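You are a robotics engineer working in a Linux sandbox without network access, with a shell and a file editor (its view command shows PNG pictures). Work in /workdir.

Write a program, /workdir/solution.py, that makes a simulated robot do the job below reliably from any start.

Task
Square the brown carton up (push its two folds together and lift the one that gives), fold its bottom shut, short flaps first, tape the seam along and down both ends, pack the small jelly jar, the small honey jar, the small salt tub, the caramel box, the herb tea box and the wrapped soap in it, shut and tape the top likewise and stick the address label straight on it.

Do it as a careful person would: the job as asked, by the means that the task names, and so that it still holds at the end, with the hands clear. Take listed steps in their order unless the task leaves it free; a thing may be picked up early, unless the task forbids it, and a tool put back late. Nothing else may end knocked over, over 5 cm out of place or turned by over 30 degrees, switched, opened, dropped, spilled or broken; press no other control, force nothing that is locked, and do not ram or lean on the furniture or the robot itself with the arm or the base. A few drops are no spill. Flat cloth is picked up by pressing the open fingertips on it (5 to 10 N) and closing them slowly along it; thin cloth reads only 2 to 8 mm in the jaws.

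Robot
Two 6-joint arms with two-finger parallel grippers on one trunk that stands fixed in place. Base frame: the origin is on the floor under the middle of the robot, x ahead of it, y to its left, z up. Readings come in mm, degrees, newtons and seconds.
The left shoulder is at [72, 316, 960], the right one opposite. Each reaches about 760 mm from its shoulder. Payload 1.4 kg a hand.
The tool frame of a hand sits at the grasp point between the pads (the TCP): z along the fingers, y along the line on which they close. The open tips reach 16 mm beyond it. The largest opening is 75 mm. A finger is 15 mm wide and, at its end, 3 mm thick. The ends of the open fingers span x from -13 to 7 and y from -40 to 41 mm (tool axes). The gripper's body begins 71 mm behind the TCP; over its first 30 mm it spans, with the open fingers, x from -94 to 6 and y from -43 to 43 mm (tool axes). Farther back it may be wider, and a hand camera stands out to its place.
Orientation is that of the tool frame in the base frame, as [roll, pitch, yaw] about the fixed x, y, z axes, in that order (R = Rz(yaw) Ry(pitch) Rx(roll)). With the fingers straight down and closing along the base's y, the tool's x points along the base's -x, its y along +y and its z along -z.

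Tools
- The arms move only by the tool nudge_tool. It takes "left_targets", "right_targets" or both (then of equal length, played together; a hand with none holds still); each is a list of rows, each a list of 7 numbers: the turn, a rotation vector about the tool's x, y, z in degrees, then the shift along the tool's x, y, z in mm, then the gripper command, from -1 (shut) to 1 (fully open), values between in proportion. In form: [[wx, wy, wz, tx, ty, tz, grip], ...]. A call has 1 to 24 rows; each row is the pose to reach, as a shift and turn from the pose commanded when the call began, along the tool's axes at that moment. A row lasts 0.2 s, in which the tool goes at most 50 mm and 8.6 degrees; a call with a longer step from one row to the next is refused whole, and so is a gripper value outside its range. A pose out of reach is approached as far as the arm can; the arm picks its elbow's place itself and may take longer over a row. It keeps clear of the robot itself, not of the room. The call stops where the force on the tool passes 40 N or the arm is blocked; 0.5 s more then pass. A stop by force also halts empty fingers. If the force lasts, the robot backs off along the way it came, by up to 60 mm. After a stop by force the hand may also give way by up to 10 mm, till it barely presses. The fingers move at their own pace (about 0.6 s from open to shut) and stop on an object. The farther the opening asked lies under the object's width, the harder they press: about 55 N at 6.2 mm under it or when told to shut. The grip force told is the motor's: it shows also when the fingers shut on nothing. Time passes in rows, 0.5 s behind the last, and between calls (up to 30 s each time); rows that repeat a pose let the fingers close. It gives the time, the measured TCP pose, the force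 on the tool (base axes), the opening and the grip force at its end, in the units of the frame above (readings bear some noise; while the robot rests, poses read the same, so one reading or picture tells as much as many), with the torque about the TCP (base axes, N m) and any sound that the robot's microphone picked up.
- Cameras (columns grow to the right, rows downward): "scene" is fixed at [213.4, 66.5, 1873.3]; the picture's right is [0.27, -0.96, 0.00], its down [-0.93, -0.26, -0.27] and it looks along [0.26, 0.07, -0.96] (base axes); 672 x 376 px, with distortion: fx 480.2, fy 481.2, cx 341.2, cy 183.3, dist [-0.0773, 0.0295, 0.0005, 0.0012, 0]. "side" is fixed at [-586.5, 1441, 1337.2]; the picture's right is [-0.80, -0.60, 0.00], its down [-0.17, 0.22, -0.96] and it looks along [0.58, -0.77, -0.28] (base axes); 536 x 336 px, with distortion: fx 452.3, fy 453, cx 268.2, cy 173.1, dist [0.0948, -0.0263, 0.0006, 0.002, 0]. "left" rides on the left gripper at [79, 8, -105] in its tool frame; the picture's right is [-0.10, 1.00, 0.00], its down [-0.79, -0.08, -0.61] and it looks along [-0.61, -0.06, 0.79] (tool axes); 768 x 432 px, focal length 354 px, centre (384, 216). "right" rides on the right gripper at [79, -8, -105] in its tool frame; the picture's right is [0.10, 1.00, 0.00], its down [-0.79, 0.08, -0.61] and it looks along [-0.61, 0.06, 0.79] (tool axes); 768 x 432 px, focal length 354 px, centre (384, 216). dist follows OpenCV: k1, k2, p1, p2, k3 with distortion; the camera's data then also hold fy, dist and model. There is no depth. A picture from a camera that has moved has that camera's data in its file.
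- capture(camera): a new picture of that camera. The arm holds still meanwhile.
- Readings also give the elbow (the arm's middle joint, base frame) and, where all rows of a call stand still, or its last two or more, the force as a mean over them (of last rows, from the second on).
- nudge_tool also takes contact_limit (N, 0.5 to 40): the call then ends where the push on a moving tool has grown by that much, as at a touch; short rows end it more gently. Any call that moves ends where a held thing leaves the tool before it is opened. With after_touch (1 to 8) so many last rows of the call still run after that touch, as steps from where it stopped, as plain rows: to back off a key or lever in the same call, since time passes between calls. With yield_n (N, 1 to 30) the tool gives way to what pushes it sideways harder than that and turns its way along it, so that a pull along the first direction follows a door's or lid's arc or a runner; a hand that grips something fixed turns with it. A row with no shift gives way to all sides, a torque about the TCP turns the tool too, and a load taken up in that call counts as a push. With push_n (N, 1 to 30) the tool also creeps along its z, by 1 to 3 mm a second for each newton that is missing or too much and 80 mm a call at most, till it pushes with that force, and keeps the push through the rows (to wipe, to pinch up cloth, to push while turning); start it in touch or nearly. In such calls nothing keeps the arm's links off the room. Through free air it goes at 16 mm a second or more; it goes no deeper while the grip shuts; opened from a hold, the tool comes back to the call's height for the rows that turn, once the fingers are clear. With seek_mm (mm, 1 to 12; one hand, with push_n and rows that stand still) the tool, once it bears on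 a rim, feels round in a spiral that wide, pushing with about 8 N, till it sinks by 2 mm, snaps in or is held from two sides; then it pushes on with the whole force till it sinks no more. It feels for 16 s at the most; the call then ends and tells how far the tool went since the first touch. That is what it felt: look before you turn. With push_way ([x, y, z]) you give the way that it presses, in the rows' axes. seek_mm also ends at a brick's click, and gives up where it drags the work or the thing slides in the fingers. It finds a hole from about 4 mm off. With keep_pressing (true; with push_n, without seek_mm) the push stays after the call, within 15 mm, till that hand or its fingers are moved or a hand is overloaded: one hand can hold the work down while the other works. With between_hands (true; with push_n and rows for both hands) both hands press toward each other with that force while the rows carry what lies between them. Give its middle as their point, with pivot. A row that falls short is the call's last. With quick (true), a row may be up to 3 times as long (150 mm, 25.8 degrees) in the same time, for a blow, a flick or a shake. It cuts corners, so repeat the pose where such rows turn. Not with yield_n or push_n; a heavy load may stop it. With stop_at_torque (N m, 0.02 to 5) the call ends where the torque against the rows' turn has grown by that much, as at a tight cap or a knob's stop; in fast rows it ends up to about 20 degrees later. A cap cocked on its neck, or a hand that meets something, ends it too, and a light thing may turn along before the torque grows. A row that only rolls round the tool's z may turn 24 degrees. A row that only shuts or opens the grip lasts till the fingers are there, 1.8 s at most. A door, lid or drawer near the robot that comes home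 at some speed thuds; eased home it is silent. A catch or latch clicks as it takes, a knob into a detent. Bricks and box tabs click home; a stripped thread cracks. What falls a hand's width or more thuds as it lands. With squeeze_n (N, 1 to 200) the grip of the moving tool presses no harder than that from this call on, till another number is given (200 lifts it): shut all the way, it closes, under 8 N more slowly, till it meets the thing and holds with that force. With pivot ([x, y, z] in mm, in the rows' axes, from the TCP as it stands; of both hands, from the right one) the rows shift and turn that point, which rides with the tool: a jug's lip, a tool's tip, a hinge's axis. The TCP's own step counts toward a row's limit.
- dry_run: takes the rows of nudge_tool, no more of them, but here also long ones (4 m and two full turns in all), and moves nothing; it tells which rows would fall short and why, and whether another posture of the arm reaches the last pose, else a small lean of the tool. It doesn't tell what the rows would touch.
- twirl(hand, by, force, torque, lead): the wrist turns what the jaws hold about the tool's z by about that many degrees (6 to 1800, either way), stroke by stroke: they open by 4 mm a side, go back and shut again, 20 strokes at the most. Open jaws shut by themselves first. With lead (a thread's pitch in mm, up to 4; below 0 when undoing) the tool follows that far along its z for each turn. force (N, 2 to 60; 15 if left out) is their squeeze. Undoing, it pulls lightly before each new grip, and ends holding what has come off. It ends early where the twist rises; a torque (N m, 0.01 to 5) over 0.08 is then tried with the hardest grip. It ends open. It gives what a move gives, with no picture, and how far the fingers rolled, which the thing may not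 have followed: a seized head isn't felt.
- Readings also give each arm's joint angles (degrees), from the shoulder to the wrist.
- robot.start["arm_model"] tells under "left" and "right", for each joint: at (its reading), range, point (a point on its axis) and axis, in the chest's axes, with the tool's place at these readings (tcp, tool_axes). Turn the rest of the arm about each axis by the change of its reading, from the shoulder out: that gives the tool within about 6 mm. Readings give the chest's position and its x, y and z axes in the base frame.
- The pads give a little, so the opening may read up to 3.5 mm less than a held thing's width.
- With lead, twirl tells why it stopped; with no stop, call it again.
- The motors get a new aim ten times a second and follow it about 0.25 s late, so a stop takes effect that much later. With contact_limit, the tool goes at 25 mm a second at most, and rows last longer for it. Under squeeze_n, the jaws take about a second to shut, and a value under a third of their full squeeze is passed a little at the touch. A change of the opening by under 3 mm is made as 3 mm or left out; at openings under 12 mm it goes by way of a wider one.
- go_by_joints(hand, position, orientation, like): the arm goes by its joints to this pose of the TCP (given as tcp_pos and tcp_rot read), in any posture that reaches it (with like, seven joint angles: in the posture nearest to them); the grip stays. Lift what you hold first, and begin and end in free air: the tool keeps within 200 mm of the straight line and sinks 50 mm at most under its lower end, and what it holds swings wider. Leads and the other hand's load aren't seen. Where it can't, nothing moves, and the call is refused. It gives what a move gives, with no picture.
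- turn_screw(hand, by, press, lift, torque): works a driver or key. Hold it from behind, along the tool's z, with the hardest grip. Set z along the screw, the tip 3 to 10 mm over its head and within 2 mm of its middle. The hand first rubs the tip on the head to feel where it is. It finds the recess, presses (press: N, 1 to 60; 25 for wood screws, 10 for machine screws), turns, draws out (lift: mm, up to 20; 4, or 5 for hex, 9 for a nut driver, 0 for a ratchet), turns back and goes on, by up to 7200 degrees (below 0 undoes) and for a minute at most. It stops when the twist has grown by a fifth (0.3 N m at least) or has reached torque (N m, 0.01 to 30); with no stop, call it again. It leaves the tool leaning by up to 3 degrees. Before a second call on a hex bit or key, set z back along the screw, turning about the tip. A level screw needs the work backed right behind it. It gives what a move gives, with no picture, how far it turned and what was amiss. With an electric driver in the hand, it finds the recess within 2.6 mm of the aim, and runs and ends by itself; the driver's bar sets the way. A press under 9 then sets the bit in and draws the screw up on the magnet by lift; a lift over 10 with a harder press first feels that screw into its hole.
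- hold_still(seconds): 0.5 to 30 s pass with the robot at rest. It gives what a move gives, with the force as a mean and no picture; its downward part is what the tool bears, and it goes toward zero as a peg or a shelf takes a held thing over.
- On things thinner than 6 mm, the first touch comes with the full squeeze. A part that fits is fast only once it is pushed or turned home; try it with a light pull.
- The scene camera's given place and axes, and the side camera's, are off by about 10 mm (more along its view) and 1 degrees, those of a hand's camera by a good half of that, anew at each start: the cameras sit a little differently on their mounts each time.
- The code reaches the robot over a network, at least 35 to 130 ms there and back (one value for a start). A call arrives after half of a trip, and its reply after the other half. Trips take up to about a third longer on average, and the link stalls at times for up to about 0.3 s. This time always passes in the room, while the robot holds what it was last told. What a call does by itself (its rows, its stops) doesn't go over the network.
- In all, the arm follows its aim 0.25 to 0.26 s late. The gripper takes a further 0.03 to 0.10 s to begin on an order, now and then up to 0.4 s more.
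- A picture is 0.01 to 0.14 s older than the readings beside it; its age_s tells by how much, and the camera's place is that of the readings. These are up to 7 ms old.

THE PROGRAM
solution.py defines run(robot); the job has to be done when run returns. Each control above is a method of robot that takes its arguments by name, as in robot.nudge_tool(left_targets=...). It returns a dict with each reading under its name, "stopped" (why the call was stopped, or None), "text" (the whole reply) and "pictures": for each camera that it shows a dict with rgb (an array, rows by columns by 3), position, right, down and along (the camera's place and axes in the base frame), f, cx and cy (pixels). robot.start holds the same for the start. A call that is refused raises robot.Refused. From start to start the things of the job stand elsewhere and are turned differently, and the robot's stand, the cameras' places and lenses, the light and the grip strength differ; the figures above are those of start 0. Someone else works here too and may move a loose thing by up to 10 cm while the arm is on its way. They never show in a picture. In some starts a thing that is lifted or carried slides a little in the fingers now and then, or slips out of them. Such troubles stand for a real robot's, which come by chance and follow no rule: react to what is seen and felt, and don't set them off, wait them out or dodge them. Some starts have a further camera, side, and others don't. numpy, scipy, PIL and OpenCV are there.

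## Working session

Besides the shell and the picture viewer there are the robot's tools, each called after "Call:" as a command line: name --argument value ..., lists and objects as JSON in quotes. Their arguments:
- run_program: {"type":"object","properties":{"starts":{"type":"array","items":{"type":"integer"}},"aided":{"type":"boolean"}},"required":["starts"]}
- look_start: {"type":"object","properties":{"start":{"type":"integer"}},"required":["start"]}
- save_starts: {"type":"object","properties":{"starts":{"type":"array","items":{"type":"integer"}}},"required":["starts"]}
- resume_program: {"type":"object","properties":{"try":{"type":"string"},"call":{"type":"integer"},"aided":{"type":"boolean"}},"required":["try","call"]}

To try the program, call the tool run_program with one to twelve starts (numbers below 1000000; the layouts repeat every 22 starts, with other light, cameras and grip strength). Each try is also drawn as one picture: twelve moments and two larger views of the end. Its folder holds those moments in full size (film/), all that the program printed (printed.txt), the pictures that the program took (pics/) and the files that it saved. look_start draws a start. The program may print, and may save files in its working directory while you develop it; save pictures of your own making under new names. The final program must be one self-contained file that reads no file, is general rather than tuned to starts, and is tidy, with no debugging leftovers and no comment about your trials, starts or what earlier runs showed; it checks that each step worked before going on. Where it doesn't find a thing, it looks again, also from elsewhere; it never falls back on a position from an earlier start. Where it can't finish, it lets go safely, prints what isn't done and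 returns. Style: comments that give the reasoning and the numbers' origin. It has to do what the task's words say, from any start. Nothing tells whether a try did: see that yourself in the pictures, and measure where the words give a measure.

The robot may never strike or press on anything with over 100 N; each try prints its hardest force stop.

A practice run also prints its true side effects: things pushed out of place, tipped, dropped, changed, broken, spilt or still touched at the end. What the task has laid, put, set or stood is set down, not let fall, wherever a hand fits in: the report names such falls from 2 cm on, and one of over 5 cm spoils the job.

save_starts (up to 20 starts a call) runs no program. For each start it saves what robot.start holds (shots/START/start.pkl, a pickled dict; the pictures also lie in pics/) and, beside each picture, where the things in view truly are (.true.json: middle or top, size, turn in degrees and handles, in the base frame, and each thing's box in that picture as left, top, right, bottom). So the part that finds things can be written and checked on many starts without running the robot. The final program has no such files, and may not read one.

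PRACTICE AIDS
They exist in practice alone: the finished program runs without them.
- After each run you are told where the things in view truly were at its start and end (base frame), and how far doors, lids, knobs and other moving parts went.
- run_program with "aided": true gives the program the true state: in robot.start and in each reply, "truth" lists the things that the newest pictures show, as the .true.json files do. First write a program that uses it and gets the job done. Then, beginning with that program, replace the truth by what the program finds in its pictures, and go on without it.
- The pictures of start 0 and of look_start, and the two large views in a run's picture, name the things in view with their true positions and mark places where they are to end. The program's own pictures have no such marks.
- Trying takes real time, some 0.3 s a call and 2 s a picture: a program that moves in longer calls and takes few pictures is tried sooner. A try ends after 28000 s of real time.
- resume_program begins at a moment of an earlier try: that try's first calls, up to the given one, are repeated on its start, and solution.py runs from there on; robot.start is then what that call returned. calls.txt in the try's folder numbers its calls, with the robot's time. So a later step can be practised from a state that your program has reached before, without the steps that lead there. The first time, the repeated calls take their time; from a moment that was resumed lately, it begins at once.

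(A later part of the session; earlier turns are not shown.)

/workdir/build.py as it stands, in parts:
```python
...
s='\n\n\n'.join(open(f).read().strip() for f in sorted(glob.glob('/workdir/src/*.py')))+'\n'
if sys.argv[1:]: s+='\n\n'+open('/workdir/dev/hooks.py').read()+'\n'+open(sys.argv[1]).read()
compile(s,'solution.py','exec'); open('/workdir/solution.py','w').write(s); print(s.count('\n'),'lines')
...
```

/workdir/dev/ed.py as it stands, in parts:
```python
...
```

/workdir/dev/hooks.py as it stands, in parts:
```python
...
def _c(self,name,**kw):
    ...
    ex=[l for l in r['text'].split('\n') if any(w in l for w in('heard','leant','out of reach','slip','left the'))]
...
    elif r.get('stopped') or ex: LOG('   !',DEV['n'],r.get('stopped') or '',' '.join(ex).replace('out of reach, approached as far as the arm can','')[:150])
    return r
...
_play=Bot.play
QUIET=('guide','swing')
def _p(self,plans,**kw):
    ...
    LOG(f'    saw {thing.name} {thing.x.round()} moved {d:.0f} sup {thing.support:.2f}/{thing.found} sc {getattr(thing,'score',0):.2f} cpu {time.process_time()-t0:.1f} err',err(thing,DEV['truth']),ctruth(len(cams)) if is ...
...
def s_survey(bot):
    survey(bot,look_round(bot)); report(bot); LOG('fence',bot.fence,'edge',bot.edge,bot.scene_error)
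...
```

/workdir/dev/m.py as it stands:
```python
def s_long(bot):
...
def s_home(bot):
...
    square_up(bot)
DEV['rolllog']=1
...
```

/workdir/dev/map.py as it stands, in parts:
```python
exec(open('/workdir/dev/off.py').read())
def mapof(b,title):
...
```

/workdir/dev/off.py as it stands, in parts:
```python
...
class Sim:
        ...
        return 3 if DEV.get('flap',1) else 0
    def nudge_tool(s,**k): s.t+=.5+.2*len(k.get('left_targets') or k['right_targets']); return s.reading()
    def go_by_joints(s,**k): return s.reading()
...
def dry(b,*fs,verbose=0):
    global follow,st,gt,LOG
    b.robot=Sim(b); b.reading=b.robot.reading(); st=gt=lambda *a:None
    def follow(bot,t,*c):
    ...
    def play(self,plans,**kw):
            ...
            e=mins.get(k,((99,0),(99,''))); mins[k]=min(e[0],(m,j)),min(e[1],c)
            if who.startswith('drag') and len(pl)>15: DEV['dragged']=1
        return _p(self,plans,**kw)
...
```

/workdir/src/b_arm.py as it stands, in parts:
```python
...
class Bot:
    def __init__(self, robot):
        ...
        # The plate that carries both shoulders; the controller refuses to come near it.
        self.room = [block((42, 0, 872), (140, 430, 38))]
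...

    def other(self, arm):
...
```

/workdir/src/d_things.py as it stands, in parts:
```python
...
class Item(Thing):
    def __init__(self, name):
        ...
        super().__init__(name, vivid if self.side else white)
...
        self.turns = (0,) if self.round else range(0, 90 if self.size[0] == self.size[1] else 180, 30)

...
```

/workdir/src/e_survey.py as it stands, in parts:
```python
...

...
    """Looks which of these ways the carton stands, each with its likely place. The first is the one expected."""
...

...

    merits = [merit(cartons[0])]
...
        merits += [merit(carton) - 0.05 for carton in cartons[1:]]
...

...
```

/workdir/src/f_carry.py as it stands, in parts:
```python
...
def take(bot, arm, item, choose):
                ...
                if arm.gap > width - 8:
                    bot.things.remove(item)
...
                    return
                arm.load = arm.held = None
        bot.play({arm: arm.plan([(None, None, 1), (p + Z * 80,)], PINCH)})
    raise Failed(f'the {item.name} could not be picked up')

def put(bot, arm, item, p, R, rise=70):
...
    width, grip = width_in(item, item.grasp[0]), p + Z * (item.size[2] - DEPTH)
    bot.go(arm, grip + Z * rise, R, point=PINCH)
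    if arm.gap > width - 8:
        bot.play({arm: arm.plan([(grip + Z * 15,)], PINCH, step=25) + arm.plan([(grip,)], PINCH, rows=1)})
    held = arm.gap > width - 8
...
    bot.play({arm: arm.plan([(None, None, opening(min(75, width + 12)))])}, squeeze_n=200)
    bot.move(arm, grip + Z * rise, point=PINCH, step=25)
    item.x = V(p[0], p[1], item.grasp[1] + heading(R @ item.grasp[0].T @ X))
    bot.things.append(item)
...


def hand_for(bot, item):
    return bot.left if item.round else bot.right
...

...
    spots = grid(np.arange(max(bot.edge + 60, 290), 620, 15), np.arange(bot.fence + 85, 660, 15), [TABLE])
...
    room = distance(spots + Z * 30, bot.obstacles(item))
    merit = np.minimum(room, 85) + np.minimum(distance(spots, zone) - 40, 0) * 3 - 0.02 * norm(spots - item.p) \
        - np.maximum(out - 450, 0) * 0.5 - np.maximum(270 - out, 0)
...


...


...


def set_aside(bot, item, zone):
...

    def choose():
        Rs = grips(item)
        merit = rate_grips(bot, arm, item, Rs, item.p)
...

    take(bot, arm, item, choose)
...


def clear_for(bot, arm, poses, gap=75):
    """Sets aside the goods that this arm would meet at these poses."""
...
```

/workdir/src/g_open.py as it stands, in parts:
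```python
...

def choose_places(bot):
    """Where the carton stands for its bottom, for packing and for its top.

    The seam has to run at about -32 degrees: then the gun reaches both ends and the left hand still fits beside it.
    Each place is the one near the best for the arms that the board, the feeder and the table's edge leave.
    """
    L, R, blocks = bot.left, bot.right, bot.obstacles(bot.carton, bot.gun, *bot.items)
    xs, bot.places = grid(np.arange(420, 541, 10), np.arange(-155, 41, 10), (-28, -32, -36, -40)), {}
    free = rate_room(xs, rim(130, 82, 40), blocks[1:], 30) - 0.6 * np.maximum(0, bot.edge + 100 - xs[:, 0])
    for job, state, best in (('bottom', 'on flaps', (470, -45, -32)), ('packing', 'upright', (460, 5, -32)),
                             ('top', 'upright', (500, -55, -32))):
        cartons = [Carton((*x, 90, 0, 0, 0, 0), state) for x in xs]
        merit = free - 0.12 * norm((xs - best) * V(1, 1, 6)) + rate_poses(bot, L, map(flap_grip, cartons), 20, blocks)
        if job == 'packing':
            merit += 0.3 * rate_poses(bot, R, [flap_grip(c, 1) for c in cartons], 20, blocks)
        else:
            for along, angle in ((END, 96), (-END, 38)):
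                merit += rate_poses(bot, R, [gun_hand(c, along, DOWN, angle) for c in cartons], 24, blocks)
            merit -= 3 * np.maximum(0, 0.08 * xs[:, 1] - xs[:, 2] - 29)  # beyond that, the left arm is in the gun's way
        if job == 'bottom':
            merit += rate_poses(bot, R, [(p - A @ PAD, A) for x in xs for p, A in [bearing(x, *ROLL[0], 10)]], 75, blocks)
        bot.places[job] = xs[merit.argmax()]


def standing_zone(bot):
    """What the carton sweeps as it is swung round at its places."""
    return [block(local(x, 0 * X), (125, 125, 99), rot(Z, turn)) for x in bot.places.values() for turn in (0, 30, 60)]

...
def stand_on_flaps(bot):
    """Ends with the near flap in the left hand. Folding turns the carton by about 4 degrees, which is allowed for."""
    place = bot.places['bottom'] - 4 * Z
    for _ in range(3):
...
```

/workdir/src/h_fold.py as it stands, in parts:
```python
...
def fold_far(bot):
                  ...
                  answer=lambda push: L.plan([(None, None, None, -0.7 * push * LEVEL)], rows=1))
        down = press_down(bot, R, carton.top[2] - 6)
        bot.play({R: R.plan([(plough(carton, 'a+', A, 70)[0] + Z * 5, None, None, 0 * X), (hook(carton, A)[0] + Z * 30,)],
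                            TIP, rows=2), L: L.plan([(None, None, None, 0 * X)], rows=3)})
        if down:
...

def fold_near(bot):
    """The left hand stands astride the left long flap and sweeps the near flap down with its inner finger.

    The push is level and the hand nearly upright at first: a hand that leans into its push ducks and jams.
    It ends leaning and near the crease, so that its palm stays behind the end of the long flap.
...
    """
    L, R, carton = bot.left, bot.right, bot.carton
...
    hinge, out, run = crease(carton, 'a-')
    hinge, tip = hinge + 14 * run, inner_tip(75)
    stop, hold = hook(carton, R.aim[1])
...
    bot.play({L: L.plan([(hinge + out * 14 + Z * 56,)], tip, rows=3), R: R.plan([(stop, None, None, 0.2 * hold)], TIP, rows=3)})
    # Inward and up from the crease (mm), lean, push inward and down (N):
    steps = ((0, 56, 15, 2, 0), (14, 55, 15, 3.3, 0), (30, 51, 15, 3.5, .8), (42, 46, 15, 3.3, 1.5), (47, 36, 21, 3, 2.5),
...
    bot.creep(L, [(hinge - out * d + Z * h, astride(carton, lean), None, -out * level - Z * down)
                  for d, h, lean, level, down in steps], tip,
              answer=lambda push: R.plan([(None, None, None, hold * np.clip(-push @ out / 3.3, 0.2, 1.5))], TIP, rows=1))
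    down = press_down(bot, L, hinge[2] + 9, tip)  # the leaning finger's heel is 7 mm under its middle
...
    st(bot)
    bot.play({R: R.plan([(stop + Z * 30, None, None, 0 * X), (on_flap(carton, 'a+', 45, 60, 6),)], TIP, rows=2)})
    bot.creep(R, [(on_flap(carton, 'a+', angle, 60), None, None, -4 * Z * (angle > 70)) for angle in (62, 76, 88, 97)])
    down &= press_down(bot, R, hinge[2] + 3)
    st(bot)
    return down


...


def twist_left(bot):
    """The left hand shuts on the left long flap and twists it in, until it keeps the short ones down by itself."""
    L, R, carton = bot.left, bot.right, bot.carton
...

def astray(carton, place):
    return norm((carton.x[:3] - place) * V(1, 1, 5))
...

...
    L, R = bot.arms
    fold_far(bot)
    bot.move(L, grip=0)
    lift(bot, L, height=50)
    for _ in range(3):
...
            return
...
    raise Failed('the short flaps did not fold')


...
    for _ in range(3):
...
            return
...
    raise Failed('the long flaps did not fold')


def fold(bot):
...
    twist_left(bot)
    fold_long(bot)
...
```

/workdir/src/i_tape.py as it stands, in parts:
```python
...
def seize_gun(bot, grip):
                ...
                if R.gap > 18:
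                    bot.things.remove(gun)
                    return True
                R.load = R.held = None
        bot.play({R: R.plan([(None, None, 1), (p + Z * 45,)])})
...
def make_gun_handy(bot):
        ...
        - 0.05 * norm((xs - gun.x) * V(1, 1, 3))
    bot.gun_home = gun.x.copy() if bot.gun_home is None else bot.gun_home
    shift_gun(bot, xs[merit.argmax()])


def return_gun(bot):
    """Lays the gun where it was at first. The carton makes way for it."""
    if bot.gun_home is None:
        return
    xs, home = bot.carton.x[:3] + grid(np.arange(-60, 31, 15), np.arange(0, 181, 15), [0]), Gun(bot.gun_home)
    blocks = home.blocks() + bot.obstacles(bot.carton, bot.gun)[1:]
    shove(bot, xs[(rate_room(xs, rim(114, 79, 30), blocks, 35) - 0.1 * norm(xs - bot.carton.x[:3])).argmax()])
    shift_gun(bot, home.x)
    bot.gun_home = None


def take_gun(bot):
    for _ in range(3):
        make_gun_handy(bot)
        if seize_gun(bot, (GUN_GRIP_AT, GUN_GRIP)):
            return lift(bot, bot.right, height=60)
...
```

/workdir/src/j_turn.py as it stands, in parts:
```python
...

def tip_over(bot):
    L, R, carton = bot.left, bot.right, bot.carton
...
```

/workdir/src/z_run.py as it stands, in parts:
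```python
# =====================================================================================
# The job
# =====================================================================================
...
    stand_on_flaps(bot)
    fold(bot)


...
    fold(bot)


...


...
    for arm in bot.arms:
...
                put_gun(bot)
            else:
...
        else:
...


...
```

```bash
cd /workdir; export OMP_NUM_THREADS=1; cat > /tmp/e.py <<'E'
exec(open('/workdir/dev/ed.py').read())
sub('e_survey','def recognise(bot, *cartons):','def recognise(bot, *cartons, sure=0.75):')
sub('e_survey','if merits[0] < 0.75:','if merits[0] < sure:')
sub('h_fold','''        down = press_down(bot, R, carton.top[2] - 6)
        st(bot)
''','''        down = press_down(bot, R, carton.top[2] - 6)
''')
cut('h_fold','def fold_near','def astray','''def fold_near(bot):
    """The left hand stands astride the left long flap and sweeps the near flap down with its inner finger.

    The push is level and the hand nearly upright at first: a hand that leans into its push ducks and jams.
    It ends leaning and near the crease, so that its palm stays behind the end of the long flap.
    Then the right hand presses the far flap down again. Tells whether both lie flat.
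    """
    L, R, carton = bot.left, bot.right, bot.carton
    glance(bot, None, L, R)
    hinge, out, run = crease(carton, 'a-')
    hinge, tip = hinge + 14 * run, inner_tip(75)
    stop, hold = hook(carton, R.aim[1])
    bot.play({L: L.plan([(hinge + out * 20 + Z * 100, astride(carton, 15), 1)], tip, by_joints=True),
              R: R.plan([(stop + Z * 30,)], TIP)})
    bot.play({L: L.plan([(hinge + out * 14 + Z * 56,)], tip, rows=3), R: R.plan([(stop, None, None, 0.2 * hold)], TIP, rows=3)})
    # Inward and up from the crease (mm), lean, push inward and down (N):
    steps = ((0, 56, 15, 2, 0), (14, 55, 15, 3.3, 0), (30, 51, 15, 3.5, .8), (42, 46, 15, 3.3, 1.5), (47, 36, 21, 3, 2.5),
             (46, 25, 28, 2.5, 3.5), (43, 15, 35, 1.5, 5.5), (39, 8, 41, .5, 7.5), (35, 3, 46, 0, 8.5))
    bot.creep(L, [(hinge - out * d + Z * h, astride(carton, lean), None, -out * level - Z * down)
                  for d, h, lean, level, down in steps], tip,
              answer=lambda push: R.plan([(None, None, None, hold * np.clip(-push @ out / 3.3, 0.2, 1.5))], TIP, rows=1))
    down = press_down(bot, L, hinge[2] + 9, tip)  # the leaning finger's heel is 7 mm under its middle
    if not down:  # the palm may lie on the long flap
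        bot.creep(L, [(hinge - out * d + Z * 3, None, None, out - Z * 9) for d in (28, 24)], tip)
        down = press_down(bot, L, hinge[2] + 9, tip, 18)
    st(bot)
    bot.play({R: R.plan([(stop + Z * 30, None, None, 0 * X), (on_flap(carton, 'a+', 45, 60, 6),)], TIP, rows=2)})
    bot.creep(R, [(on_flap(carton, 'a+', angle, 60), None, None, -4 * Z * (angle > 70)) for angle in (62, 76, 88, 97)])
    down &= press_down(bot, R, hinge[2] + 3)
    st(bot)
    return down


HELD = 48  # the left long flap's angle in the hand; from there on it keeps the short flaps under the right one


def twist_left(bot):
    """The left hand shuts on the left long flap and twists it in, until it keeps the short ones down by itself."""
    L, R, carton = bot.left, bot.right, bot.carton
    run = crease(carton, 'a-')[2]
    spot, push, rows = L.aim[0] + L.aim[1] @ inner_tip(75) - run * 14, Z * L.pushing[2], []
    for gap, across, twist in ((62, 30, 3), (50, 44, 6), (40, 55, 8), (40, 55, 8), (33, 58, 16), (27, 61, 24), (20, 65, 32),
                               (13, 68, 41), (7, 70, 49), (0, 70, 57)):
        rows += L.plan([(spot + run * across, astride(carton, 46, twist), opening(gap), push)], inner_tip(gap), rows=1)
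    bot.play({L: rows})
    lift(bot, R)
    bot.move(L, spot + run * 70, astride(carton, 46, HELD), point=inner_tip(0))
    carton.expect(left=HELD, far=86, near=90)
    st(bot)
    if not 1 < L.gap < 12:
        raise Failed('the long flap is not in the fingers')


def long_pusher(bot, arm):
    """This hand's long flap, where along it the hand pushes, and with which tool axes."""
    key, along, *axes = ('n+', -50, 50, 11, -158) if arm is bot.left else ('n-', 40, 20, 10, -146)
    return key, along, pusher(arm, bot.carton, key, along, *axes)


def bend_long(bot, arm, start):
    """Ploughs this hand's long flap flat from the angle at which it stands, and keeps it pressed."""
    carton, (key, along, A) = bot.carton, long_pusher(bot, arm)
    bot.go(arm, plough(carton, key, A, start, along)[0] + Z * 35 + crease(carton, key)[1] * 8, A, -1, point=TIP)
    bot.creep(arm, [(p, None, None, f * np.clip((angle - start + 8) / 30, 0, 0.8)) for angle in np.linspace(start - 10, 92, 7)
                    for p, f in [plough(carton, key, A, angle, along)]])
    bot.move(arm, force=-10 * Z, rows=2)
    st(bot)


def fold_long(bot):
    """Folds the right long flap against the left hand's hold, then the left one."""
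    L, R, carton = bot.left, bot.right, bot.carton
    key, along, A = long_pusher(bot, R)
    bot.go(R, plough(carton, key, A, 0, along)[0] + Z * 35 + crease(carton, key)[1] * 12, A, -1, point=TIP)
    glance(bot, None, R)
    (hinge, out, run), held_at, placed = crease(carton, key), L.pose(), carton.x.copy()
    bot.move(R, hinge + run * along + out * 18 + Z * 60, point=TIP, step=25)

    def ways():
        # Inward and up from the crease (mm), push inward and down (N):
        for d, h, level, down in ((-8, 60, 2, 1), (3, 59, 4.5, 2.5), (16, 56, 5.5, 3.5), (29, 51, 6, 4), (41, 42, 5.5, 5),
                                  (50, 30, 4.5, 6.5), (55, 17, 3, 7.5), (57, 6, 1.5, 9), (57, 2, 0, 12)):
            p, B = L.pose()  # the carton goes with the hand that holds it
            turn = rotvec(B @ held_at[1].T)[2]
            carton.x[:3] = (p + rot(Z, turn) @ (placed[:3] - held_at[0])) * LEVEL + Z * (placed[2] + turn)
            hinge, out, run = crease(carton, key)
            yield hinge + run * along - out * d + Z * h, None, None, -out * level - Z * down

    # The left hand answers as if it reached to where the push is: that takes up its torque too.
    bot.creep(R, ways(), most=16, answer=lambda push: L.plan([(None, None, None, -0.85 * push * LEVEL - 2 * Z)],
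                                                             (R.at(TIP) - L.aim[0]) @ L.aim[1], rows=1))
    st(bot)
    carton.expect(right=92, left=30)
    bot.move(L, L.at(inner_tip(0)), astride(carton, 46, 33), force=0 * X, point=inner_tip(0), rows=3)
    bot.move(L, grip=opening(25))
    bot.move(L, L.aim[0] - L.aim[1][:, 2] * 70)
    bend_long(bot, L, 28)
    lift(bot, L, R)


''')
cut('h_fold','def fold(bot)',None,'''def fold_short(bot):
    """Begins with the near flap in the left hand."""
    L, R = bot.arms
    fold_far(bot)
    bot.move(L, grip=0)
    lift(bot, L, height=50)
    for _ in range(3):
        if fold_near(bot):
            return
        lift(bot, L, R, height=100)
        bot.carton.expect(near=45)
    raise Failed('the short flaps did not fold')


def check_fold(bot):
    """Let go, folded long flaps rest at about 50 degrees. One that stands steeper is bent again."""
    for _ in range(3):
        x, state = bot.carton.x[:4], bot.carton.state
        recognise(bot, *(Carton(np.r_[x, 88, 88, angles], state) for angles in ((51, 51), (51, 10), (20, 51))), sure=1)
        angles = dict(zip(bot.arms, bot.carton.x[6:]))
        if min(angles.values()) > 35:
            return
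        for arm in sorted(angles, key=angles.get, reverse=True):
            bend_long(bot, arm, angles[arm])
        lift(bot, *bot.arms)
    raise Failed('the long flaps did not fold')


def fold(bot):
    fold_short(bot)
    twist_left(bot)
    fold_long(bot)
    check_fold(bot)
''')
open('/workdir/src/z_run.py','w').write('''# =====================================================================================
# The job
# =====================================================================================
def shut_bottom(bot):
    stand_on_flaps(bot)
    fold(bot)


def shut_top(bot):
    slide(bot, bot.places['top'] - 4 * Z)
    fold(bot)


STEPS = (('finding the things', lambda bot: survey(bot, look_round(bot))),
         ('squaring the carton up', square_up),
         ('folding its bottom shut', shut_bottom),
         ('taping the bottom', lambda bot: seal(bot, bot.places['bottom'])),
         ('turning the carton over', turn_over),
         ('packing it', pack),
         ('folding its top shut', shut_top),
         ('taping the top', lambda bot: seal(bot, bot.places['top'])),
         ('sticking the label on', stick_label),
         ('putting the tape gun back', return_gun))


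def let_go_of_all(bot):
    """Ends all pushes, sets down what the hands hold, and draws them off whatever they touch."""
    bot.move_both(*[(*arm.pose(), None, 0 * X) for arm in bot.arms], rows=4)
    for arm in bot.arms:
        if arm.held is not None and arm.load:
            if bot.gun not in bot.things and arm is bot.right:
                put_gun(bot)
            else:
                put_aside(bot, arm, packing_zone(bot))
        else:
            bot.move(arm, grip=max(arm.grip, opening(30)))
            back = arm.aim[0] - arm.aim[1][:, 2] * 60
            bot.move(arm, back, arm.reaching(arm.aim[1], back), step=20)


def attempt(bot, step):
    """Runs a step, and tells what kept it from being done."""
    try:
        step(bot)
    except (Failed, bot.robot.Refused) as trouble:
        return str(trouble)


def run(robot):
    bot = Bot(robot)
    for i, (_, step) in enumerate(STEPS):
        if trouble := attempt(bot, step):
            print(f'Stopped: {trouble}. Not done: ' + ', '.join(name for name, _ in STEPS[i:]) + '.')
            attempt(bot, let_go_of_all)
            attempt(bot, return_gun)
            break
    attempt(bot, rest)
''')
sub('e_survey','    bot.gun_home = None\n','')
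sub('b_arm','        self.things = []\n','        self.things, self.gun_home = [], None\n')
# set_aside split so that a held item can be set down
cut('f_carry','def set_aside','def clear_for','''def free_spot(bot, item, zone):
    """A place outside the zone where the upright hand reaches the item well."""
    spots = grid(np.arange(max(bot.edge + 60, 290), 620, 15), np.arange(bot.fence + 85, 660, 15), [TABLE])
    out = norm((spots - base(hand_for(bot, item).side)) * LEVEL)
    room = distance(spots + Z * 30, bot.obstacles(item))
    merit = np.minimum(room, 85) + np.minimum(distance(spots, zone) - 40, 0) * 3 - 0.02 * norm(spots - item.p) \\
        - np.maximum(out - 450, 0) * 0.5 - np.maximum(270 - out, 0)
    return spots[merit.argmax()]


def best_turn(bot, arm, item, R, spot):
    """The merit of setting the item down there from this grip, and the tool axes that do it best."""
    turns = np.arange(-90, 91, 15)
    Rs = rv(turns[:, None] * Z) @ R
    merit = rate_grips(bot, arm, item, Rs, spot) - 0.02 * abs(turns)
    return merit.max(), Rs[merit.argmax()]


def put_aside(bot, arm, zone):
    item = next(item for item in bot.items if item.holder is arm)
    spot = free_spot(bot, item, zone)
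    put(bot, arm, item, spot, best_turn(bot, arm, item, item.grasp[0], spot)[1])


def set_aside(bot, item, zone):
    arm, spot = hand_for(bot, item), free_spot(bot, item, zone)

    def choose():
        Rs = grips(item)
        merit = rate_grips(bot, arm, item, Rs, item.p)
        return Rs[max(merit.argsort()[-10:], key=lambda i: merit[i] + best_turn(bot, arm, item, Rs[i], spot)[0])]

    take(bot, arm, item, choose)
    put_aside(bot, arm, zone)


''')
sub('f_carry','''                    bot.things.remove(item)
''','''                    bot.things.remove(item)
                    item.holder = arm
''')
cut('f_carry','def put(bot','def hand_for','''def put(bot, arm, item, p, R, rise=70):
    """Sets the held item down at p with the tool at R. If it slips out on the way, it is looked for."""
    width, grip = width_in(item, item.grasp[0]), p + Z * (item.size[2] - DEPTH)
    bot.go(arm, grip + Z * rise, R, point=PINCH)
    if arm.gap > width - 8:
        bot.play({arm: arm.plan([(grip + Z * 15,)], PINCH, step=25) + arm.plan([(grip,)], PINCH, rows=1)})
    held = arm.gap > width - 8
    arm.load = arm.held = item.holder = None
    bot.play({arm: arm.plan([(None, None, opening(min(75, width + 12)))])}, squeeze_n=200)
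    bot.move(arm, grip + Z * rise, point=PINCH, step=25)
    item.x = V(p[0], p[1], item.grasp[1] + heading(R @ item.grasp[0].T @ X))
    bot.things.append(item)
    if not held:
        look_for(bot, item, [], [arm])


''')
sub('d_things','        self.weight = 1.5 if self.round else 0.7\n','        self.weight, self.holder = 1.5 if self.round else 0.7, None\n')
sub('k_pack','''    arm.load = arm.held = None
''','''    arm.load = arm.held = item.holder = None
''')
open('/workdir/dev/m.py','w').write('''def s_long(bot):
    fold_long(bot); check_fold(bot)
def s_home(bot):
    return_gun(bot); rest(bot)
def s_open(bot):
    square_up(bot)
DEV['rolllog']=1
DSTEPS=[('survey',s_survey),('open',square_up),('stand',stand_on_flaps),
 ('fold',fold_short),('twist',twist_left),('long',s_long),('seal',lambda b:seal(b,b.places['bottom'])),('turn',turn_over),('pack',pack),
 ('slide',lambda b:slide(b,b.places['top']-4*Z)),('fold2',fold_short),('twist2',twist_left),('long2',s_long),('seal2',lambda b:seal(b,b.places['top'])),('label',stick_label),('home',s_home)]
def run(robot): stages(robot,DSTEPS)
''')
s=open('/workdir/dev/hooks.py').read()
s=s.replace("if r.get('stopped') or ex and (DEV.get('rolllog') or not ex[0].endswith('heard: rip')): LOG('   !',","if ex and ex[0].endswith('heard: rip') and not r.get('stopped'): LOG('   r rip')\n    elif r.get('stopped') or ex: LOG('   !',")
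s=s.replace("def s_survey(bot):","""_glance=glance
def glance(bot,*cams):
    x=bot.carton.x; _glance(bot,*cams); t=bot.carton; LOG(f'    glance {t.x.round()} moved {norm(t.x[:2]-x[:2]):.0f} sup {t.support:.2f}/{t.found}',ctruth(len(cams)))
def s_survey(bot):""")
s=s.replace("QUIET=('guide','swing','pinch')","QUIET=('guide','swing')")
open('/workdir/dev/hooks.py','w').write(s)
E
python3 /tmp/e.py; python3 build.py dev/m.py
cat > /tmp/t.py <<'E'
exec(open('/workdir/dev/map.py').read().split("if __name__")[0])
ims=[]
for s in (0,2,3,4,5,6,7,8,9,10,11,12):
    b=state(94,s,'room'); b.gun_home=None
    for i in b.items: i.holder=None
    t0=time.process_time(); g0=b.gun.x.round()
    def shift_gun(bot,x): DEV['m']=rate_gun(bot,[x],(GUN_GRIP_AT,GUN_GRIP))[0]; bot.gun.x=x
    DEV['m']=0; choose_places(b); make_gun_handy(b); choose_flat_place(b)
    print(s,g0,'' if b.gun_home is None else (b.gun.x.round(),round(DEV['m'])),b.flat_place,*b.places.values(),f'{time.process_time()-t0:.0f}s'); ims.append(mapof(b,str(s)))
mont(ims,'/workdir/v/a.png',3,.72,['']*len(ims))
E
python3 /tmp/t.py | sed 's/\. / /g; s/  */ /g'
```

```text
2854 lines
0 [ 543 -321 46.] (array([ 573., -381., 56.]), 17) [ 450 -65 -106.] [490 -45 -32.] [460 5 -32.] [510 -55 -32.] 3s
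2 [ 584 -476 49.] (array([ 574., -476., 49.]), 17) [465 -65 -98.] [490 -45 -32.] [470 5 -32.] [510 -55 -32.] 4s
3 [ 485 -413 53.] [480 -5 -90.] [490 -45 -32.] [460 5 -32.] [510 -55 -32.] 3s
4 [ 491 -481 47.] [ 420 -95 -106.] [490 -45 -28.] [460 5 -32.] [510 -55 -32.] 3s
5 [ 523 -436 37.] (array([ 543., -451., 47.]), 18) [ 435 -110 -106.] [ 490 -135 -32.] [440 5 -32.] [ 500 -135 -36.] 4s
6 [ 559 -393 34.] (array([ 559., -408., 54.]), 18) [ 450 -65 -106.] [490 -45 -32.] [460 5 -32.] [510 -55 -32.] 4s
7 [ 643 -313 47.] (array([ 603., -373., 62.]), 18) [480 10 -98.] [490 -45 -28.] [480 5 -32.] [510 -55 -32.] 3s
8 [ 542 -370 46.] (array([ 552., -385., 56.]), 18) [ 435 -65 -106.] [490 -45 -32.] [450 -5 -32.] [510 -55 -32.] 4s
9 [ 553 -251 59.] (array([ 603., -356., 59.]), 18) [450 -65 -98.] [490 -45 -28.] [460 5 -32.] [510 -55 -32.] 4s
10 [ 539 -270 45.] (array([ 599., -360., 60.]), 20) [ 465 -65 -106.] [490 -45 -32.] [460 5 -32.] [510 -55 -32.] 4s
11 [ 583 -420 36.] (array([ 583., -435., 51.]), 17) [465 -65 -98.] [490 -45 -32.] [460 5 -32.] [510 -55 -32.] 3s
12 [ 492 -405 39.] (array([ 492., -405., 49.]), 17) [495 -5 -90.] [490 -45 -28.] [460 5 -32.] [510 -45 -32.] 4s
```

View /workdir/v/a.png

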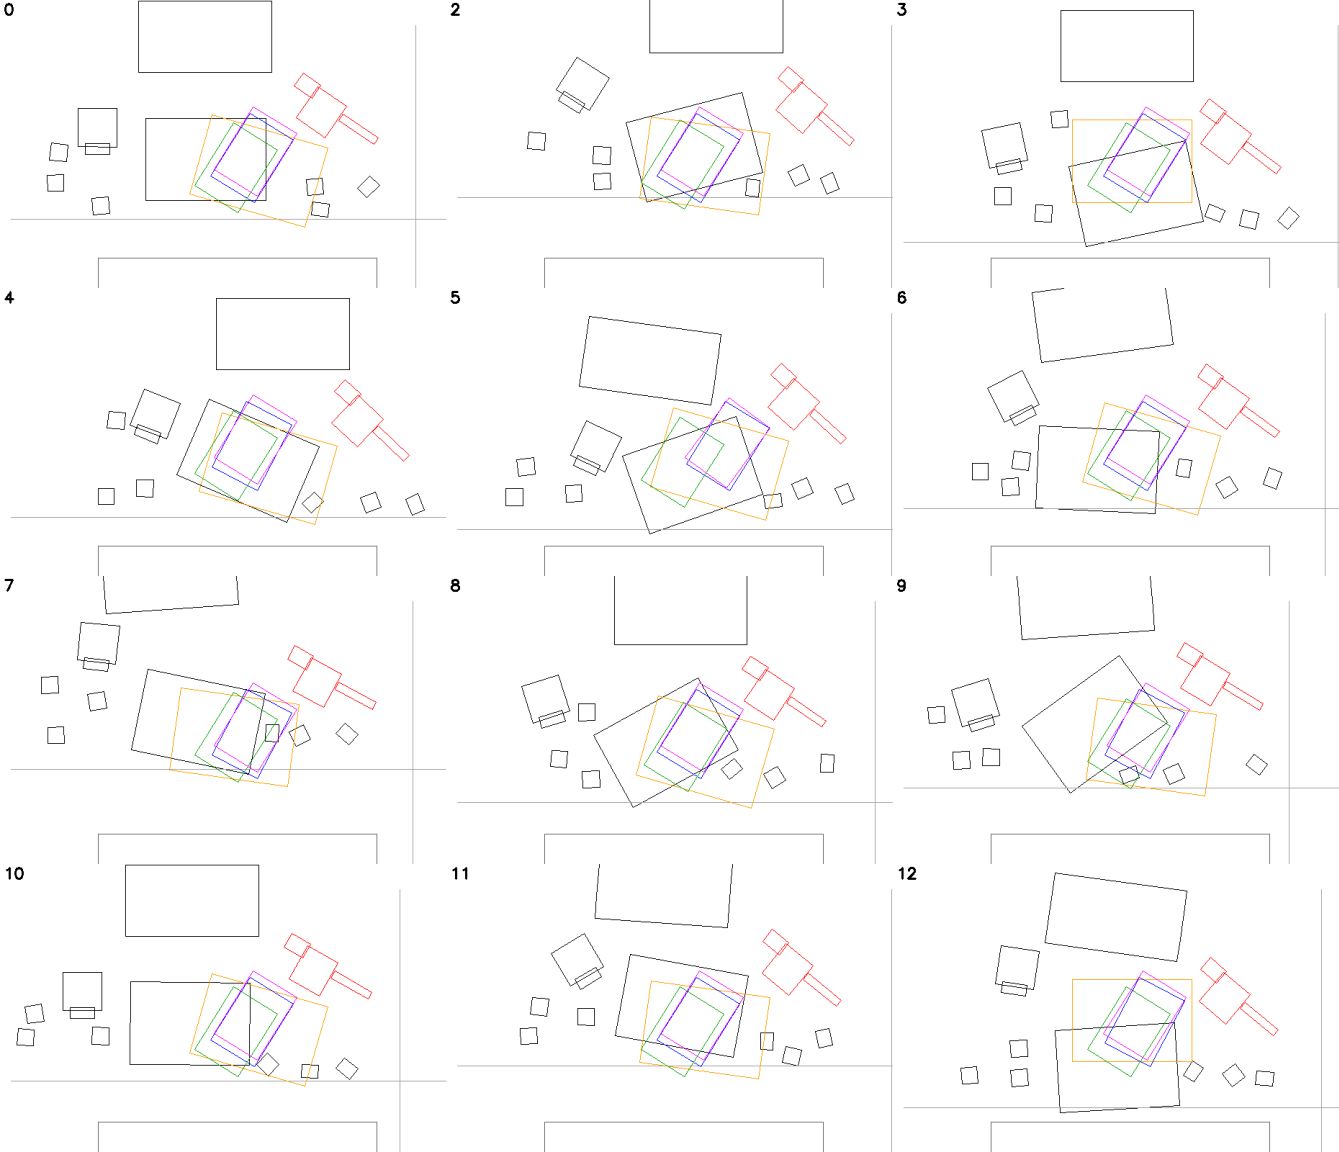

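```bash
cd /workdir; export OMP_NUM_THREADS=1; cat > /tmp/e.py <<'E'
exec(open('/workdir/dev/ed.py').read())
sub('b_arm',"self.room = [block((42, 0, 872), (140, 430, 38))]","self.room = [block((42, 0, 872), (130, 430, 30))]")
sub('g_open',"for along, angle in ((END, 96), (-END, 38)):","for along, angle in ((END + 15, 96), (-END, 38)):")
sub('i_tape',"    bot.gun_home = gun.x.copy() if bot.gun_home is None else bot.gun_home\n    shift_gun","    shift_gun")
sub('i_tape',"""                    bot.things.remove(gun)
""","""                    bot.things.remove(gun)
                    bot.gun_home = gun.x.copy() if bot.gun_home is None else bot.gun_home
""")
cut('i_tape','def return_gun','def take_gun','''def return_gun(bot):
    """Sees that the gun lies where it was first taken from, well within 5 cm and 30 degrees. The carton makes way."""
    gun, home, ends = bot.gun, Gun(bot.gun_home), V((0, 0, 0), (120, 0, 0))
    for _ in range(3 * (home.x is not None)):
        watch(bot, bot.right)
        follow(bot, gun, None, bot.right)
        if norm(local(gun.x, ends) - local(home.x, ends)).max() < 25:
            return
        xs = bot.carton.x[:3] + grid(np.arange(-60, 31, 15), np.arange(0, 181, 15), [0])
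        room = rate_room(xs, rim(114, 79, 30), home.blocks() + bot.obstacles(bot.carton, gun)[1:], 35)
        shove(bot, xs[(room - 0.1 * norm(xs - bot.carton.x[:3])).argmax()])
        shift_gun(bot, home.x)


''')
s=open('/workdir/dev/off.py').read()
s=s.replace("    global follow,st,gt,LOG\n","    global follow,st,gt,LOG,glance,recognise,it,lt,bare\n    glance=it=lt=lambda *a:None; bare=lambda b:0\n    def recognise(bot,c,*o,**k): watch(bot,*bot.arms); bot.things[0]=bot.carton=c\n")
s=s.replace("if who.startswith('drag') and len(pl)>15","if who.startswith('drag')")
s=s.replace("    def nudge_tool(s,**k): s.t+=","    def nudge_tool(s,**k): s.b.heard+='rip'; s.t+=")
open('/workdir/dev/off.py','w').write(s)
E
python3 /tmp/e.py; cat > dev/dr.py <<'E'
exec(open('/workdir/dev/off.py').read())
for s in map(int,sys.argv[2:]):
    b=state(sys.argv[1],s,'room' if sys.argv[1]=='94' else 'open'); b.gun_home=None; b.room[0]=blank().room[0]
    for i in b.items: i.holder=None
    def at(k): 
        def f(b): b.carton.x[:3]=b.places[k]
        return f
    dry(b,square_up,stand_on_flaps,fold,at('bottom'),lambda b:seal(b,b.places['bottom']),turn_over,pack,shut_top,at('top'),lambda b:seal(b,b.places['top']),return_gun)
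    print(s,b.flat_place,*b.places.values())
E
(python3 dev/dr.py 94 5 9 > /tmp/a.txt 2>&1 &  python3 dev/dr.py 94 12 4 > /tmp/b.txt 2>&1; wait); cat /tmp/a.txt /tmp/b.txt | tail -30
```

```text
FAILED the left hand cannot reach [359. -89. 972.]
t119 
5 [ 420. -110. -106.] [ 480. -125.  -32.] [440.   5. -32.] [ 490. -125.  -36.]
t733 seize_flapL:mount26=-0 standL:J4=-5  fold_farL:J4=-2  fold_shortL:J4=-2  fold_longR:arm21=-3 fold_longL:arm24=-3 shoveR:tape 21=0
9 [450. -20. -98.] [480. -45. -28.] [460.   5. -32.] [500. -55. -32.]
t659 standL:J4=-1  fold_farL:J4=1  fold_shortL:J4=2  fold_longR:arm21=-0 fold_longL:arm24=-0
12 [495.  -5. -90.] [480. -45. -32.] [460.   5. -32.] [500. -55. -32.]
t647 standL:J4=-7  fold_farL:J4=-4  fold_shortL:J4=-4  fold_longR:arm21=-4 fold_longL:arm24=-4
4 [ 420.  -95. -106.] [480. -45. -28.] [460.   5. -32.] [500. -55. -32.]
```

```bash
cd /workdir; export OMP_NUM_THREADS=1; cat > /tmp/t.py <<'E'
exec(open('/workdir/dev/off.py').read())
b=state(94,11,'seal'); L,R=b.arms; b.room[0]=blank().room[0]
for a in b.arms: a.error[:]=USUAL_ERROR; a.recalibrate()
P=[(450,-25,-33),(480,-45,-36),(480,-45,-32),(480,-125,-36),(460,5,-32),(450,-25,-45),(460,40,-32)]
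print('flap grip margin for steeper -15,-8,0,7,14 (at place / 20 higher)')
for st_ in('on flaps','upright'):
  for p in P:
    c=Carton((*p,90,0,0,0,0),st_); o=[]
    for m in(-15,-8,0,7,14):
        g,A=flap_grip(c,-1,m); q=L.reach(g,A)[0]; o.append(f'{L.reach(g,A)[1]:4.0f}{L.reach(g+Z*20,A)[1]:4.0f} c{b.clearance(L,q[None],20,c.panels(c.x)[1][2:],True,((),()))[0]:3.0f}')
    print(st_[:2],p,' |'.join(o))
print('fold_long arm-arm for twist 33/48 and R axes')
for st_,p in(('on flaps',(450,-25,-26)),('on flaps',(480,-45,-32)),('on flaps',(480,-125,-32)),('upright',(500,-55,-32))):
    c=b.carton=Carton((*p,90,86,90,48,0),st_); hinge,out,run=crease(c,'a-'); o=[]
    for tw in(33,48):
        A=astride(c,46,tw); qL=L.reach(hinge+run*70-out*35+Z*3-A@inner_tip(0),A)[0]; ob=L.balls(qL,4)
        for ax in((20,10,-146),(20,10,-120),(25,25,-130),(20,10,-100)):
            B=pusher(R,c,'n-',40,*ax); h,ou,ru=crease(c,'n-'); ps=V(*[h+ru*40-ou*d+Z*hh for d,hh in((-8,60),(29,51),(50,30),(57,2))])
            q,m=R.reach(ps-B@TIP,np.broadcast_to(B,(4,3,3))); o.append(f'{b.clearance(R,q,0,[],True,ob).min()+10:3.0f}/{m.min():2.0f}')
        o.append(f'L{L.reach(*L.real(qL))[1]:.0f} |')
    print(st_[:2],p,*o)
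E
python3 /tmp/t.py
```

```text
flap grip margin for steeper -15,-8,0,7,14 (at place / 20 higher)
on (450, -25, -33)   16  12 c 13 |  18  13 c  6 |  19  15 c -3 |  20  16 c -3 |  21  16 c -3
on (480, -45, -36)    9   4 c 13 |  10   5 c  6 |  11   6 c -3 |  11   6 c -3 |  10   6 c -3
on (480, -45, -32)   12   7 c 13 |  14   9 c  6 |  16  12 c -3 |  17  13 c -3 |  18  14 c -3
on (480, -125, -36)    1  -7 c 13 |   5  -1 c  6 |   8   3 c -3 |  11   6 c -3 |  14   9 c -3
on (460, 5, -32)   15  11 c 13 |  16  12 c  6 |  17  13 c -3 |  17  13 c -3 |  17  13 c -3
on (450, -25, -45)    8   3 c 13 |   7   2 c  6 |   5   0 c -3 |   3  -2 c -3 |  -0  -4 c -3
on (460, 40, -32)   15  11 c 13 |  15  11 c  6 |  15  11 c -3 |  14  10 c -3 |  13   9 c -3
up (450, -25, -33)   28  27 c 13 |  30  28 c  6 |  33  30 c -3 |  34  30 c -3 |  34  31 c -3
up (480, -45, -36)   24  20 c 13 |  25  21 c  6 |  25  21 c -3 |  25  21 c -3 |  24  20 c -3
up (480, -45, -32)   27  23 c 13 |  29  25 c  6 |  30  26 c -3 |  31  27 c -3 |  32  28 c -3
up (480, -125, -36)   19  14 c 13 |  21  17 c  6 |  24  20 c -3 |  26  22 c -3 |  27  24 c -3
up (460, 5, -32)   31  27 c 13 |  31  27 c  6 |  32  28 c -3 |  32  28 c -3 |  31  27 c -3
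up (450, -25, -45)   23  19 c 13 |  21  17 c  6 |  19  15 c -3 |  16  13 c -3 |  13   9 c -3
up (460, 40, -32)   30  26 c 13 |  30  26 c  6 |  30  26 c -3 |  28  25 c -3 |  27  23 c -3
fold_long arm-arm for twist 33/48 and R axes
on (450, -25, -26)  33/17  37/17  38/31  31/17 L50 |  14/17  37/17  38/31  32/17 L36 |
on (480, -45, -32)  33/11  37/ 8  38/29  31/ 9 L57 |  23/11  37/ 8  38/29  32/ 9 L43 |
on (480, -125, -32)  33/23  37/23  38/35  31/24 L51 |  17/23  37/23  38/35  32/24 L39 |
up (500, -55, -32)  33/23  37/20  38/39  31/21 L57 |  24/23  37/20  38/39  32/21 L44 |
```

```bash
cd /workdir; export OMP_NUM_THREADS=1; sed -i "s/('n-', 40, 20, 10, -146)/('n-', 40, 24, 13, -132)/" src/h_fold.py; sed -i "s/bot.things\[0\]=bot.carton=c$/bot.things[0]=bot.carton=c; c.x[3]=91/" dev/off.py; (python3 dev/dr.py 94 5 9 > /tmp/a.txt 2>&1 &  python3 dev/dr.py 94 12 4 > /tmp/b.txt 2>&1; wait); cat /tmp/a.txt /tmp/b.txt | tail -30
```

```text
FAILED the left hand cannot reach [411. -57. 948.]
t145 fold_nearL:J3=-2 
5 [ 420. -110. -106.] [ 480. -125.  -32.] [440.   5. -32.] [ 490. -125.  -36.]
t733 seize_flapL:mount26=-1 shoveR:tape 21=0
9 [450. -20. -98.] [480. -45. -28.] [460.   5. -32.] [500. -55. -32.]
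t656 
12 [495.  -5. -90.] [480. -45. -32.] [460.   5. -32.] [500. -55. -32.]
t647 
4 [ 420.  -95. -106.] [480. -45. -28.] [460.   5. -32.] [500. -55. -32.]
```

```bash
cd /workdir; export OMP_NUM_THREADS=1; cat > /tmp/e.py <<'E'
exec(open('/workdir/dev/ed.py').read())
cut('g_open','def choose_places','def standing_zone','''def choose_places(bot):
    """Where the carton stands for each piece of work.

    For taping, the seam has to run at about -32 degrees: then the gun reaches both ends and the left hand still fits
    beside it. Each place is the one near the best for the arms that the board, the feeder and the table's edge leave.
    """
    L, R, blocks = bot.left, bot.right, bot.obstacles(bot.carton, bot.gun, *bot.items)
    xs, bot.places = grid(np.arange(420, 541, 10), np.arange(-155, 41, 10), (-28, -32, -36, -40)), {}
    free = rate_room(xs, rim(130, 82, 40), blocks[1:], 30) - 0.6 * np.maximum(0, bot.edge + 100 - xs[:, 0])

    def choose(work, best, *ratings):
        merit = free - 0.12 * norm((xs - best) * V(1, 1, 6)) + sum(ratings)
        bot.places[work] = xs[merit.argmax()]

    def rate(arm, pose, gap):
        return rate_poses(bot, arm, map(pose, cartons), gap, blocks)

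    for end, state, best in (('bottom', 'on flaps', (470, -45, -32)), ('top', 'upright', (500, -55, -32))):
        cartons = [Carton((*x, 90, 0, 0, 0, 0), state) for x in xs]
        in_the_way = np.maximum(0, 0.08 * xs[:, 1] - xs[:, 2] - 29)  # beyond that line, the left arm is in the gun's way
        choose(end, best, -3 * in_the_way, rate(R, lambda c: gun_hand(c, END + 15, DOWN, 96), 24),
               rate(R, lambda c: gun_hand(c, -END, DOWN, 38), 24), rate(R, first_pinch, 75) * (end == 'bottom'))
        choose('folding ' + end, bot.places[end], rate(L, flap_grip, 20), rate(L, twist_end, 0))
    choose('packing', (460, 5, -32), rate(L, flap_grip, 20), 0.3 * rate(R, lambda c: flap_grip(c, 1), 20))


''')
sub('j_turn','def tip_over(bot):','''def first_pinch(carton):
    p, R = bearing(carton.x, *ROLL[0], 10)
    return p - R @ PAD, R


def tip_over(bot):''')
sub('h_fold','def twist_left(bot):','''def twist_end(carton):
    """The left hand's pose when it has twisted the long flap: the farthest that it has to reach."""
    (hinge, out, run), R = crease(carton, 'a-'), astride(carton, 46, 57)
    return hinge - out * 35 + run * 70 - R @ inner_tip(0), R


def twist_left(bot):''')
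sub('g_open',"place = bot.places['bottom'] - 4 * Z","place = bot.places['folding bottom'] - 4 * Z")
sub('z_run',"bot.places['top'] - 4 * Z","bot.places['folding top'] - 4 * Z")
sub('/workdir/dev/m.py',"b.places['top']-4*Z","b.places['folding top']-4*Z")
E
python3 /tmp/e.py; (python3 dev/dr.py 94 5 7 > /tmp/a.txt 2>&1 &  python3 dev/dr.py 94 12 0 > /tmp/b.txt 2>&1; wait); cat /tmp/a.txt /tmp/b.txt | tail -30| sed 's/\. / /g; s/  */ /g'; python3 build.py dev/m.py
```

```text
FAILED the left hand cannot reach [414 -66 944.]
t146 fold_nearL:J3=0 
5 [ 420 -110 -106.] [ 490 -125 -36.] [ 470 -125 -32.] [ 490 -125 -36.] [ 490 -125 -36.] [440 5 -32.]
t716 hoverL:mount21=-1 seize_flapL:mount21=-10 standR:J4=2 
7 [465 25 -90.] [480 -45 -32.] [480 -45 -32.] [500 -55 -32.] [500 -55 -32.] [480 5 -32.]
t656 
12 [495 -5 -90.] [480 -45 -32.] [480 -45 -32.] [500 -55 -32.] [500 -55 -32.] [460 5 -32.]
FAILED the right hand cannot reach [ 614 -126 762.]
t662 lay_gunR:herb 15=-8 standR:J4=1 let_goR:J4=4 
0 [ 435 -65 -106.] [480 -45 -32.] [480 -45 -32.] [500 -55 -32.] [500 -55 -32.] [460 5 -32.]
2870 lines
```

```bash
cd /workdir; export OMP_NUM_THREADS=1; cat > /tmp/t.py <<'E'
exec(open('/workdir/dev/off.py').read())
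b=state(94,7,'room'); b.room[0]=blank().room[0]; L,R=b.arms; b.gun.x=V(603,-373,62); blocks=fixtures(b)
xs=V((465,25,-90),(495,10,-90),(480,-20,-98),(495,-20,-98),(465,-65,-98),(480,-65,-98),(450,-65,-106),(495,25,-98))
o=[rate_room(xs, np.r_[rim(185, 127, 10), rim(140, 90, 10)], blocks[1:], 25),-np.maximum(0, b.edge + 70 + 185 * abs(cosd(xs[:, 2])) - xs[:, 0])]
for arm, A, at, gap in ((L, tool(5, -35), (-205, 0, 25), 0), (R, tool(5), (205, 0, 25), 0),(R, tool(25, -10), (10, 0, 142), 0), (R, tool(22, 35), (-70, 0, 125), 75)):
    o.append(rate_poses(b,arm,[(local(x, at + rot(Z, 90) @ A @ -TIP), rot(Z, x[2] + 90) @ A) for x in xs],gap,blocks))
tubes = [Carton((*local(x, -75 * X)[:2], x[2], 90, 0, 0, 0, 0), 'lying') for x in xs]
for m in(0,7,14):
    ps=[over_flap(t,-1,m) for t in tubes]; o.append(rate_poses(b,L,ps,45,blocks)); o.append([b.clearance(L,L.reach(*p)[0][None],45,b.room[:1],True,((),()))[0] for p in ps]); o.append([L.reach(*p)[1] for p in ps])
print(np.c_[xs,V(*o).T].round().astype(int))
E
python3 /tmp/t.py; grep -h -B3 -A1 "meet the robot" runs/094_start12/log.txt runs/094_start5/log.txt | cut -c1-170 | head -12
```

```text
[[ 465   25  -90   25    0   35   35   35   35   26   19    7   32   19   13   31   16   19]
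 [ 495   10  -90 -151    0   35   35   32   35   35   36   15   35   42   21   35   36   27]
 [ 480  -20  -98   13    0   35   35   35   35   35   41   17   35   52   23   35   49   30]
 [ 495  -20  -98 -126    0   35   35   35   35   35   42   20   35   56   26   35   62   33]
 [ 465  -65  -98  -61  -12   35   35   35   35   35   38   20   35   42   26   35   36   32]
 [ 480  -65  -98 -173    0   35   35   35   35   35   42   23   35   52   29   35   49   35]
 [ 450  -65 -106   25  -52   35   35   35   35   35   42   19   35   56   25   35   53   32]
 [ 495   25  -98   21    0   34   35 -401   35   35   42   17   35   56   23   35   62   30]]
CKPT stand call 107 t 160
#108 t164 go<hover | l [291 154 875] e[-2  0 -1] f[ 1.5  0.1 -1.2] g45 CLEAR-15
    saw carton [462.  73. -83.  92.  -2.   4.   0.   3.] moved 12 sup 0.82/494 sc 0.00 cpu 0.2 err None  c [463, 66, 722] yaw -82.0 tilt 0; cin [419, 60, 798] yaw -82.0 t
   ! 112  left hand : row 2 (row 2: the arm would meet the robot's body; short by 38.0 mm and 3.0 degrees)
#112 t165 seize_flap<stand | l [296 157 835] e[0 0 0] f[ 2.8  0.3 -3.5] g45 CLEAR-50
   ! 113  left hand : row 1 (row 1: the arm would meet the robot's body; short by 12.0 mm and 1.0 degrees)
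#113 t166 seize_flap<stand | l [296 157 835] e[0 0 0] f[ 2.9  0.2 -3.7] g45 CLEAR-41
--
#117 t171 go<hover | l [290 159 875] e[-1  0 -1] f[ 3.  -0.2 -4.8] g45 CLEAR-34
      anchored [-0.3  0.3  0.3  0.2 -0.3 -0. ] 172
    saw carton [462.  74. -83.  92.  -1.   3.  -0.   2.] moved 1 sup 0.86/488 sc 0.00 cpu 0.2 err None  c [463, 66, 722] yaw -82.0 tilt 0; cin [419, 60, 798] yaw -82.0 ti
   ! 122  left hand : row 2 (row 2: the arm would meet the robot's body; short by 38.0 mm and 2.0 degrees)
```

```bash
cd /workdir; export OMP_NUM_THREADS=1; cat > /tmp/t.py <<'E'
exec(open('/workdir/dev/off.py').read())
b=state(94,7,'room'); b.room[0]=blank().room[0]; L,R=b.arms; b.gun.x=V(603,-373,62)
for x,th in(((465,88,-90),91),((465,100,-90),90),((462,73,-83),92),((459,1,-105),92)):
  c=Carton((*x,th,0,0,0,0),'lying')
  for m in(0,7,14):
    o=[]
    for p,A in(over_flap(c,-1,m),flap_grip(c,-1,m)):
        q,mg=L.reach(p,A); mid,r=L.balls(q,45); d=block_distance(mid,b.room[0])-r; o+=[p.round(),A[:,0].round(1),round(mg),round(d.min()),d.argmin(),mid[d.argmin()].round()]
    print(x,m,*o)
E
python3 /tmp/t.py| sed 's/\. / /g; s/  */ /g'
```

```text
(465, 88, -90) 0 [315 199 768.] [-0.7 -0 -0.7] 8 19 20 [224 202 913.] [349 199 756.] [-0.6 -0 -0.8] 10 -4 26 [187 229 933.]
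(465, 88, -90) 7 [315 199 766.] [-0.8 -0 -0.6] 14 19 23 [198 200 835.] [349 199 754.] [-0.7 -0 -0.7] 14 21 26 [207 224 950.]
(465, 88, -90) 14 [315 199 763.] [-0.8 -0 -0.5] 20 16 21 [187 208 809.] [349 199 751.] [-0.8 -0 -0.7] 20 47 26 [231 220 963.]
(465, 100, -90) 0 [315 212 768.] [-0.7 0 -0.7] 7 19 20 [224 212 913.] [349 212 756.] [-0.6 0 -0.8] 9 -5 26 [185 237 933.]
(465, 100, -90) 7 [315 212 766.] [-0.8 -0 -0.6] 13 19 23 [198 212 835.] [349 212 754.] [-0.7 0 -0.7] 13 21 26 [206 233 949.]
(465, 100, -90) 14 [315 212 763.] [-0.8 -0 -0.5] 19 16 21 [187 220 809.] [349 212 751.] [-0.8 -0 -0.7] 19 46 26 [230 229 963.]
(462, 73, -83) 0 [300 164 768.] [-0.7 -0.1 -0.7] 13 4 20 [208 158 913.] [333 169 756.] [-0.6 -0.1 -0.8] 14 1 26 [182 193 940.]
(462, 73, -83) 7 [300 164 766.] [-0.8 -0.1 -0.6] 18 6 23 [183 152 835.] [333 168 754.] [-0.7 -0.1 -0.7] 17 22 26 [201 190 954.]
(462, 73, -83) 14 [300 164 763.] [-0.8 -0.1 -0.5] 22 13 23 [193 154 846.] [333 168 751.] [-0.7 -0.1 -0.7] 22 42 23 [216 156 818.]
(459, 1, -105) 0 [343 147 768.] [-0.7 0.2 -0.7] 17 35 26 [210 203 965.] [376 138 756.] [-0.6 0.1 -0.8] 20 16 26 [218 201 931.]
(459, 1, -105) 7 [343 146 766.] [-0.7 0.2 -0.6] 23 45 21 [217 189 795.] [376 138 754.] [-0.7 0.1 -0.7] 24 43 26 [239 194 948.]
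(459, 1, -105) 14 [343 146 763.] [-0.8 0.2 -0.5] 30 40 21 [222 189 809.] [376 138 751.] [-0.7 0.2 -0.7] 30 70 26 [261 185 962.]
```

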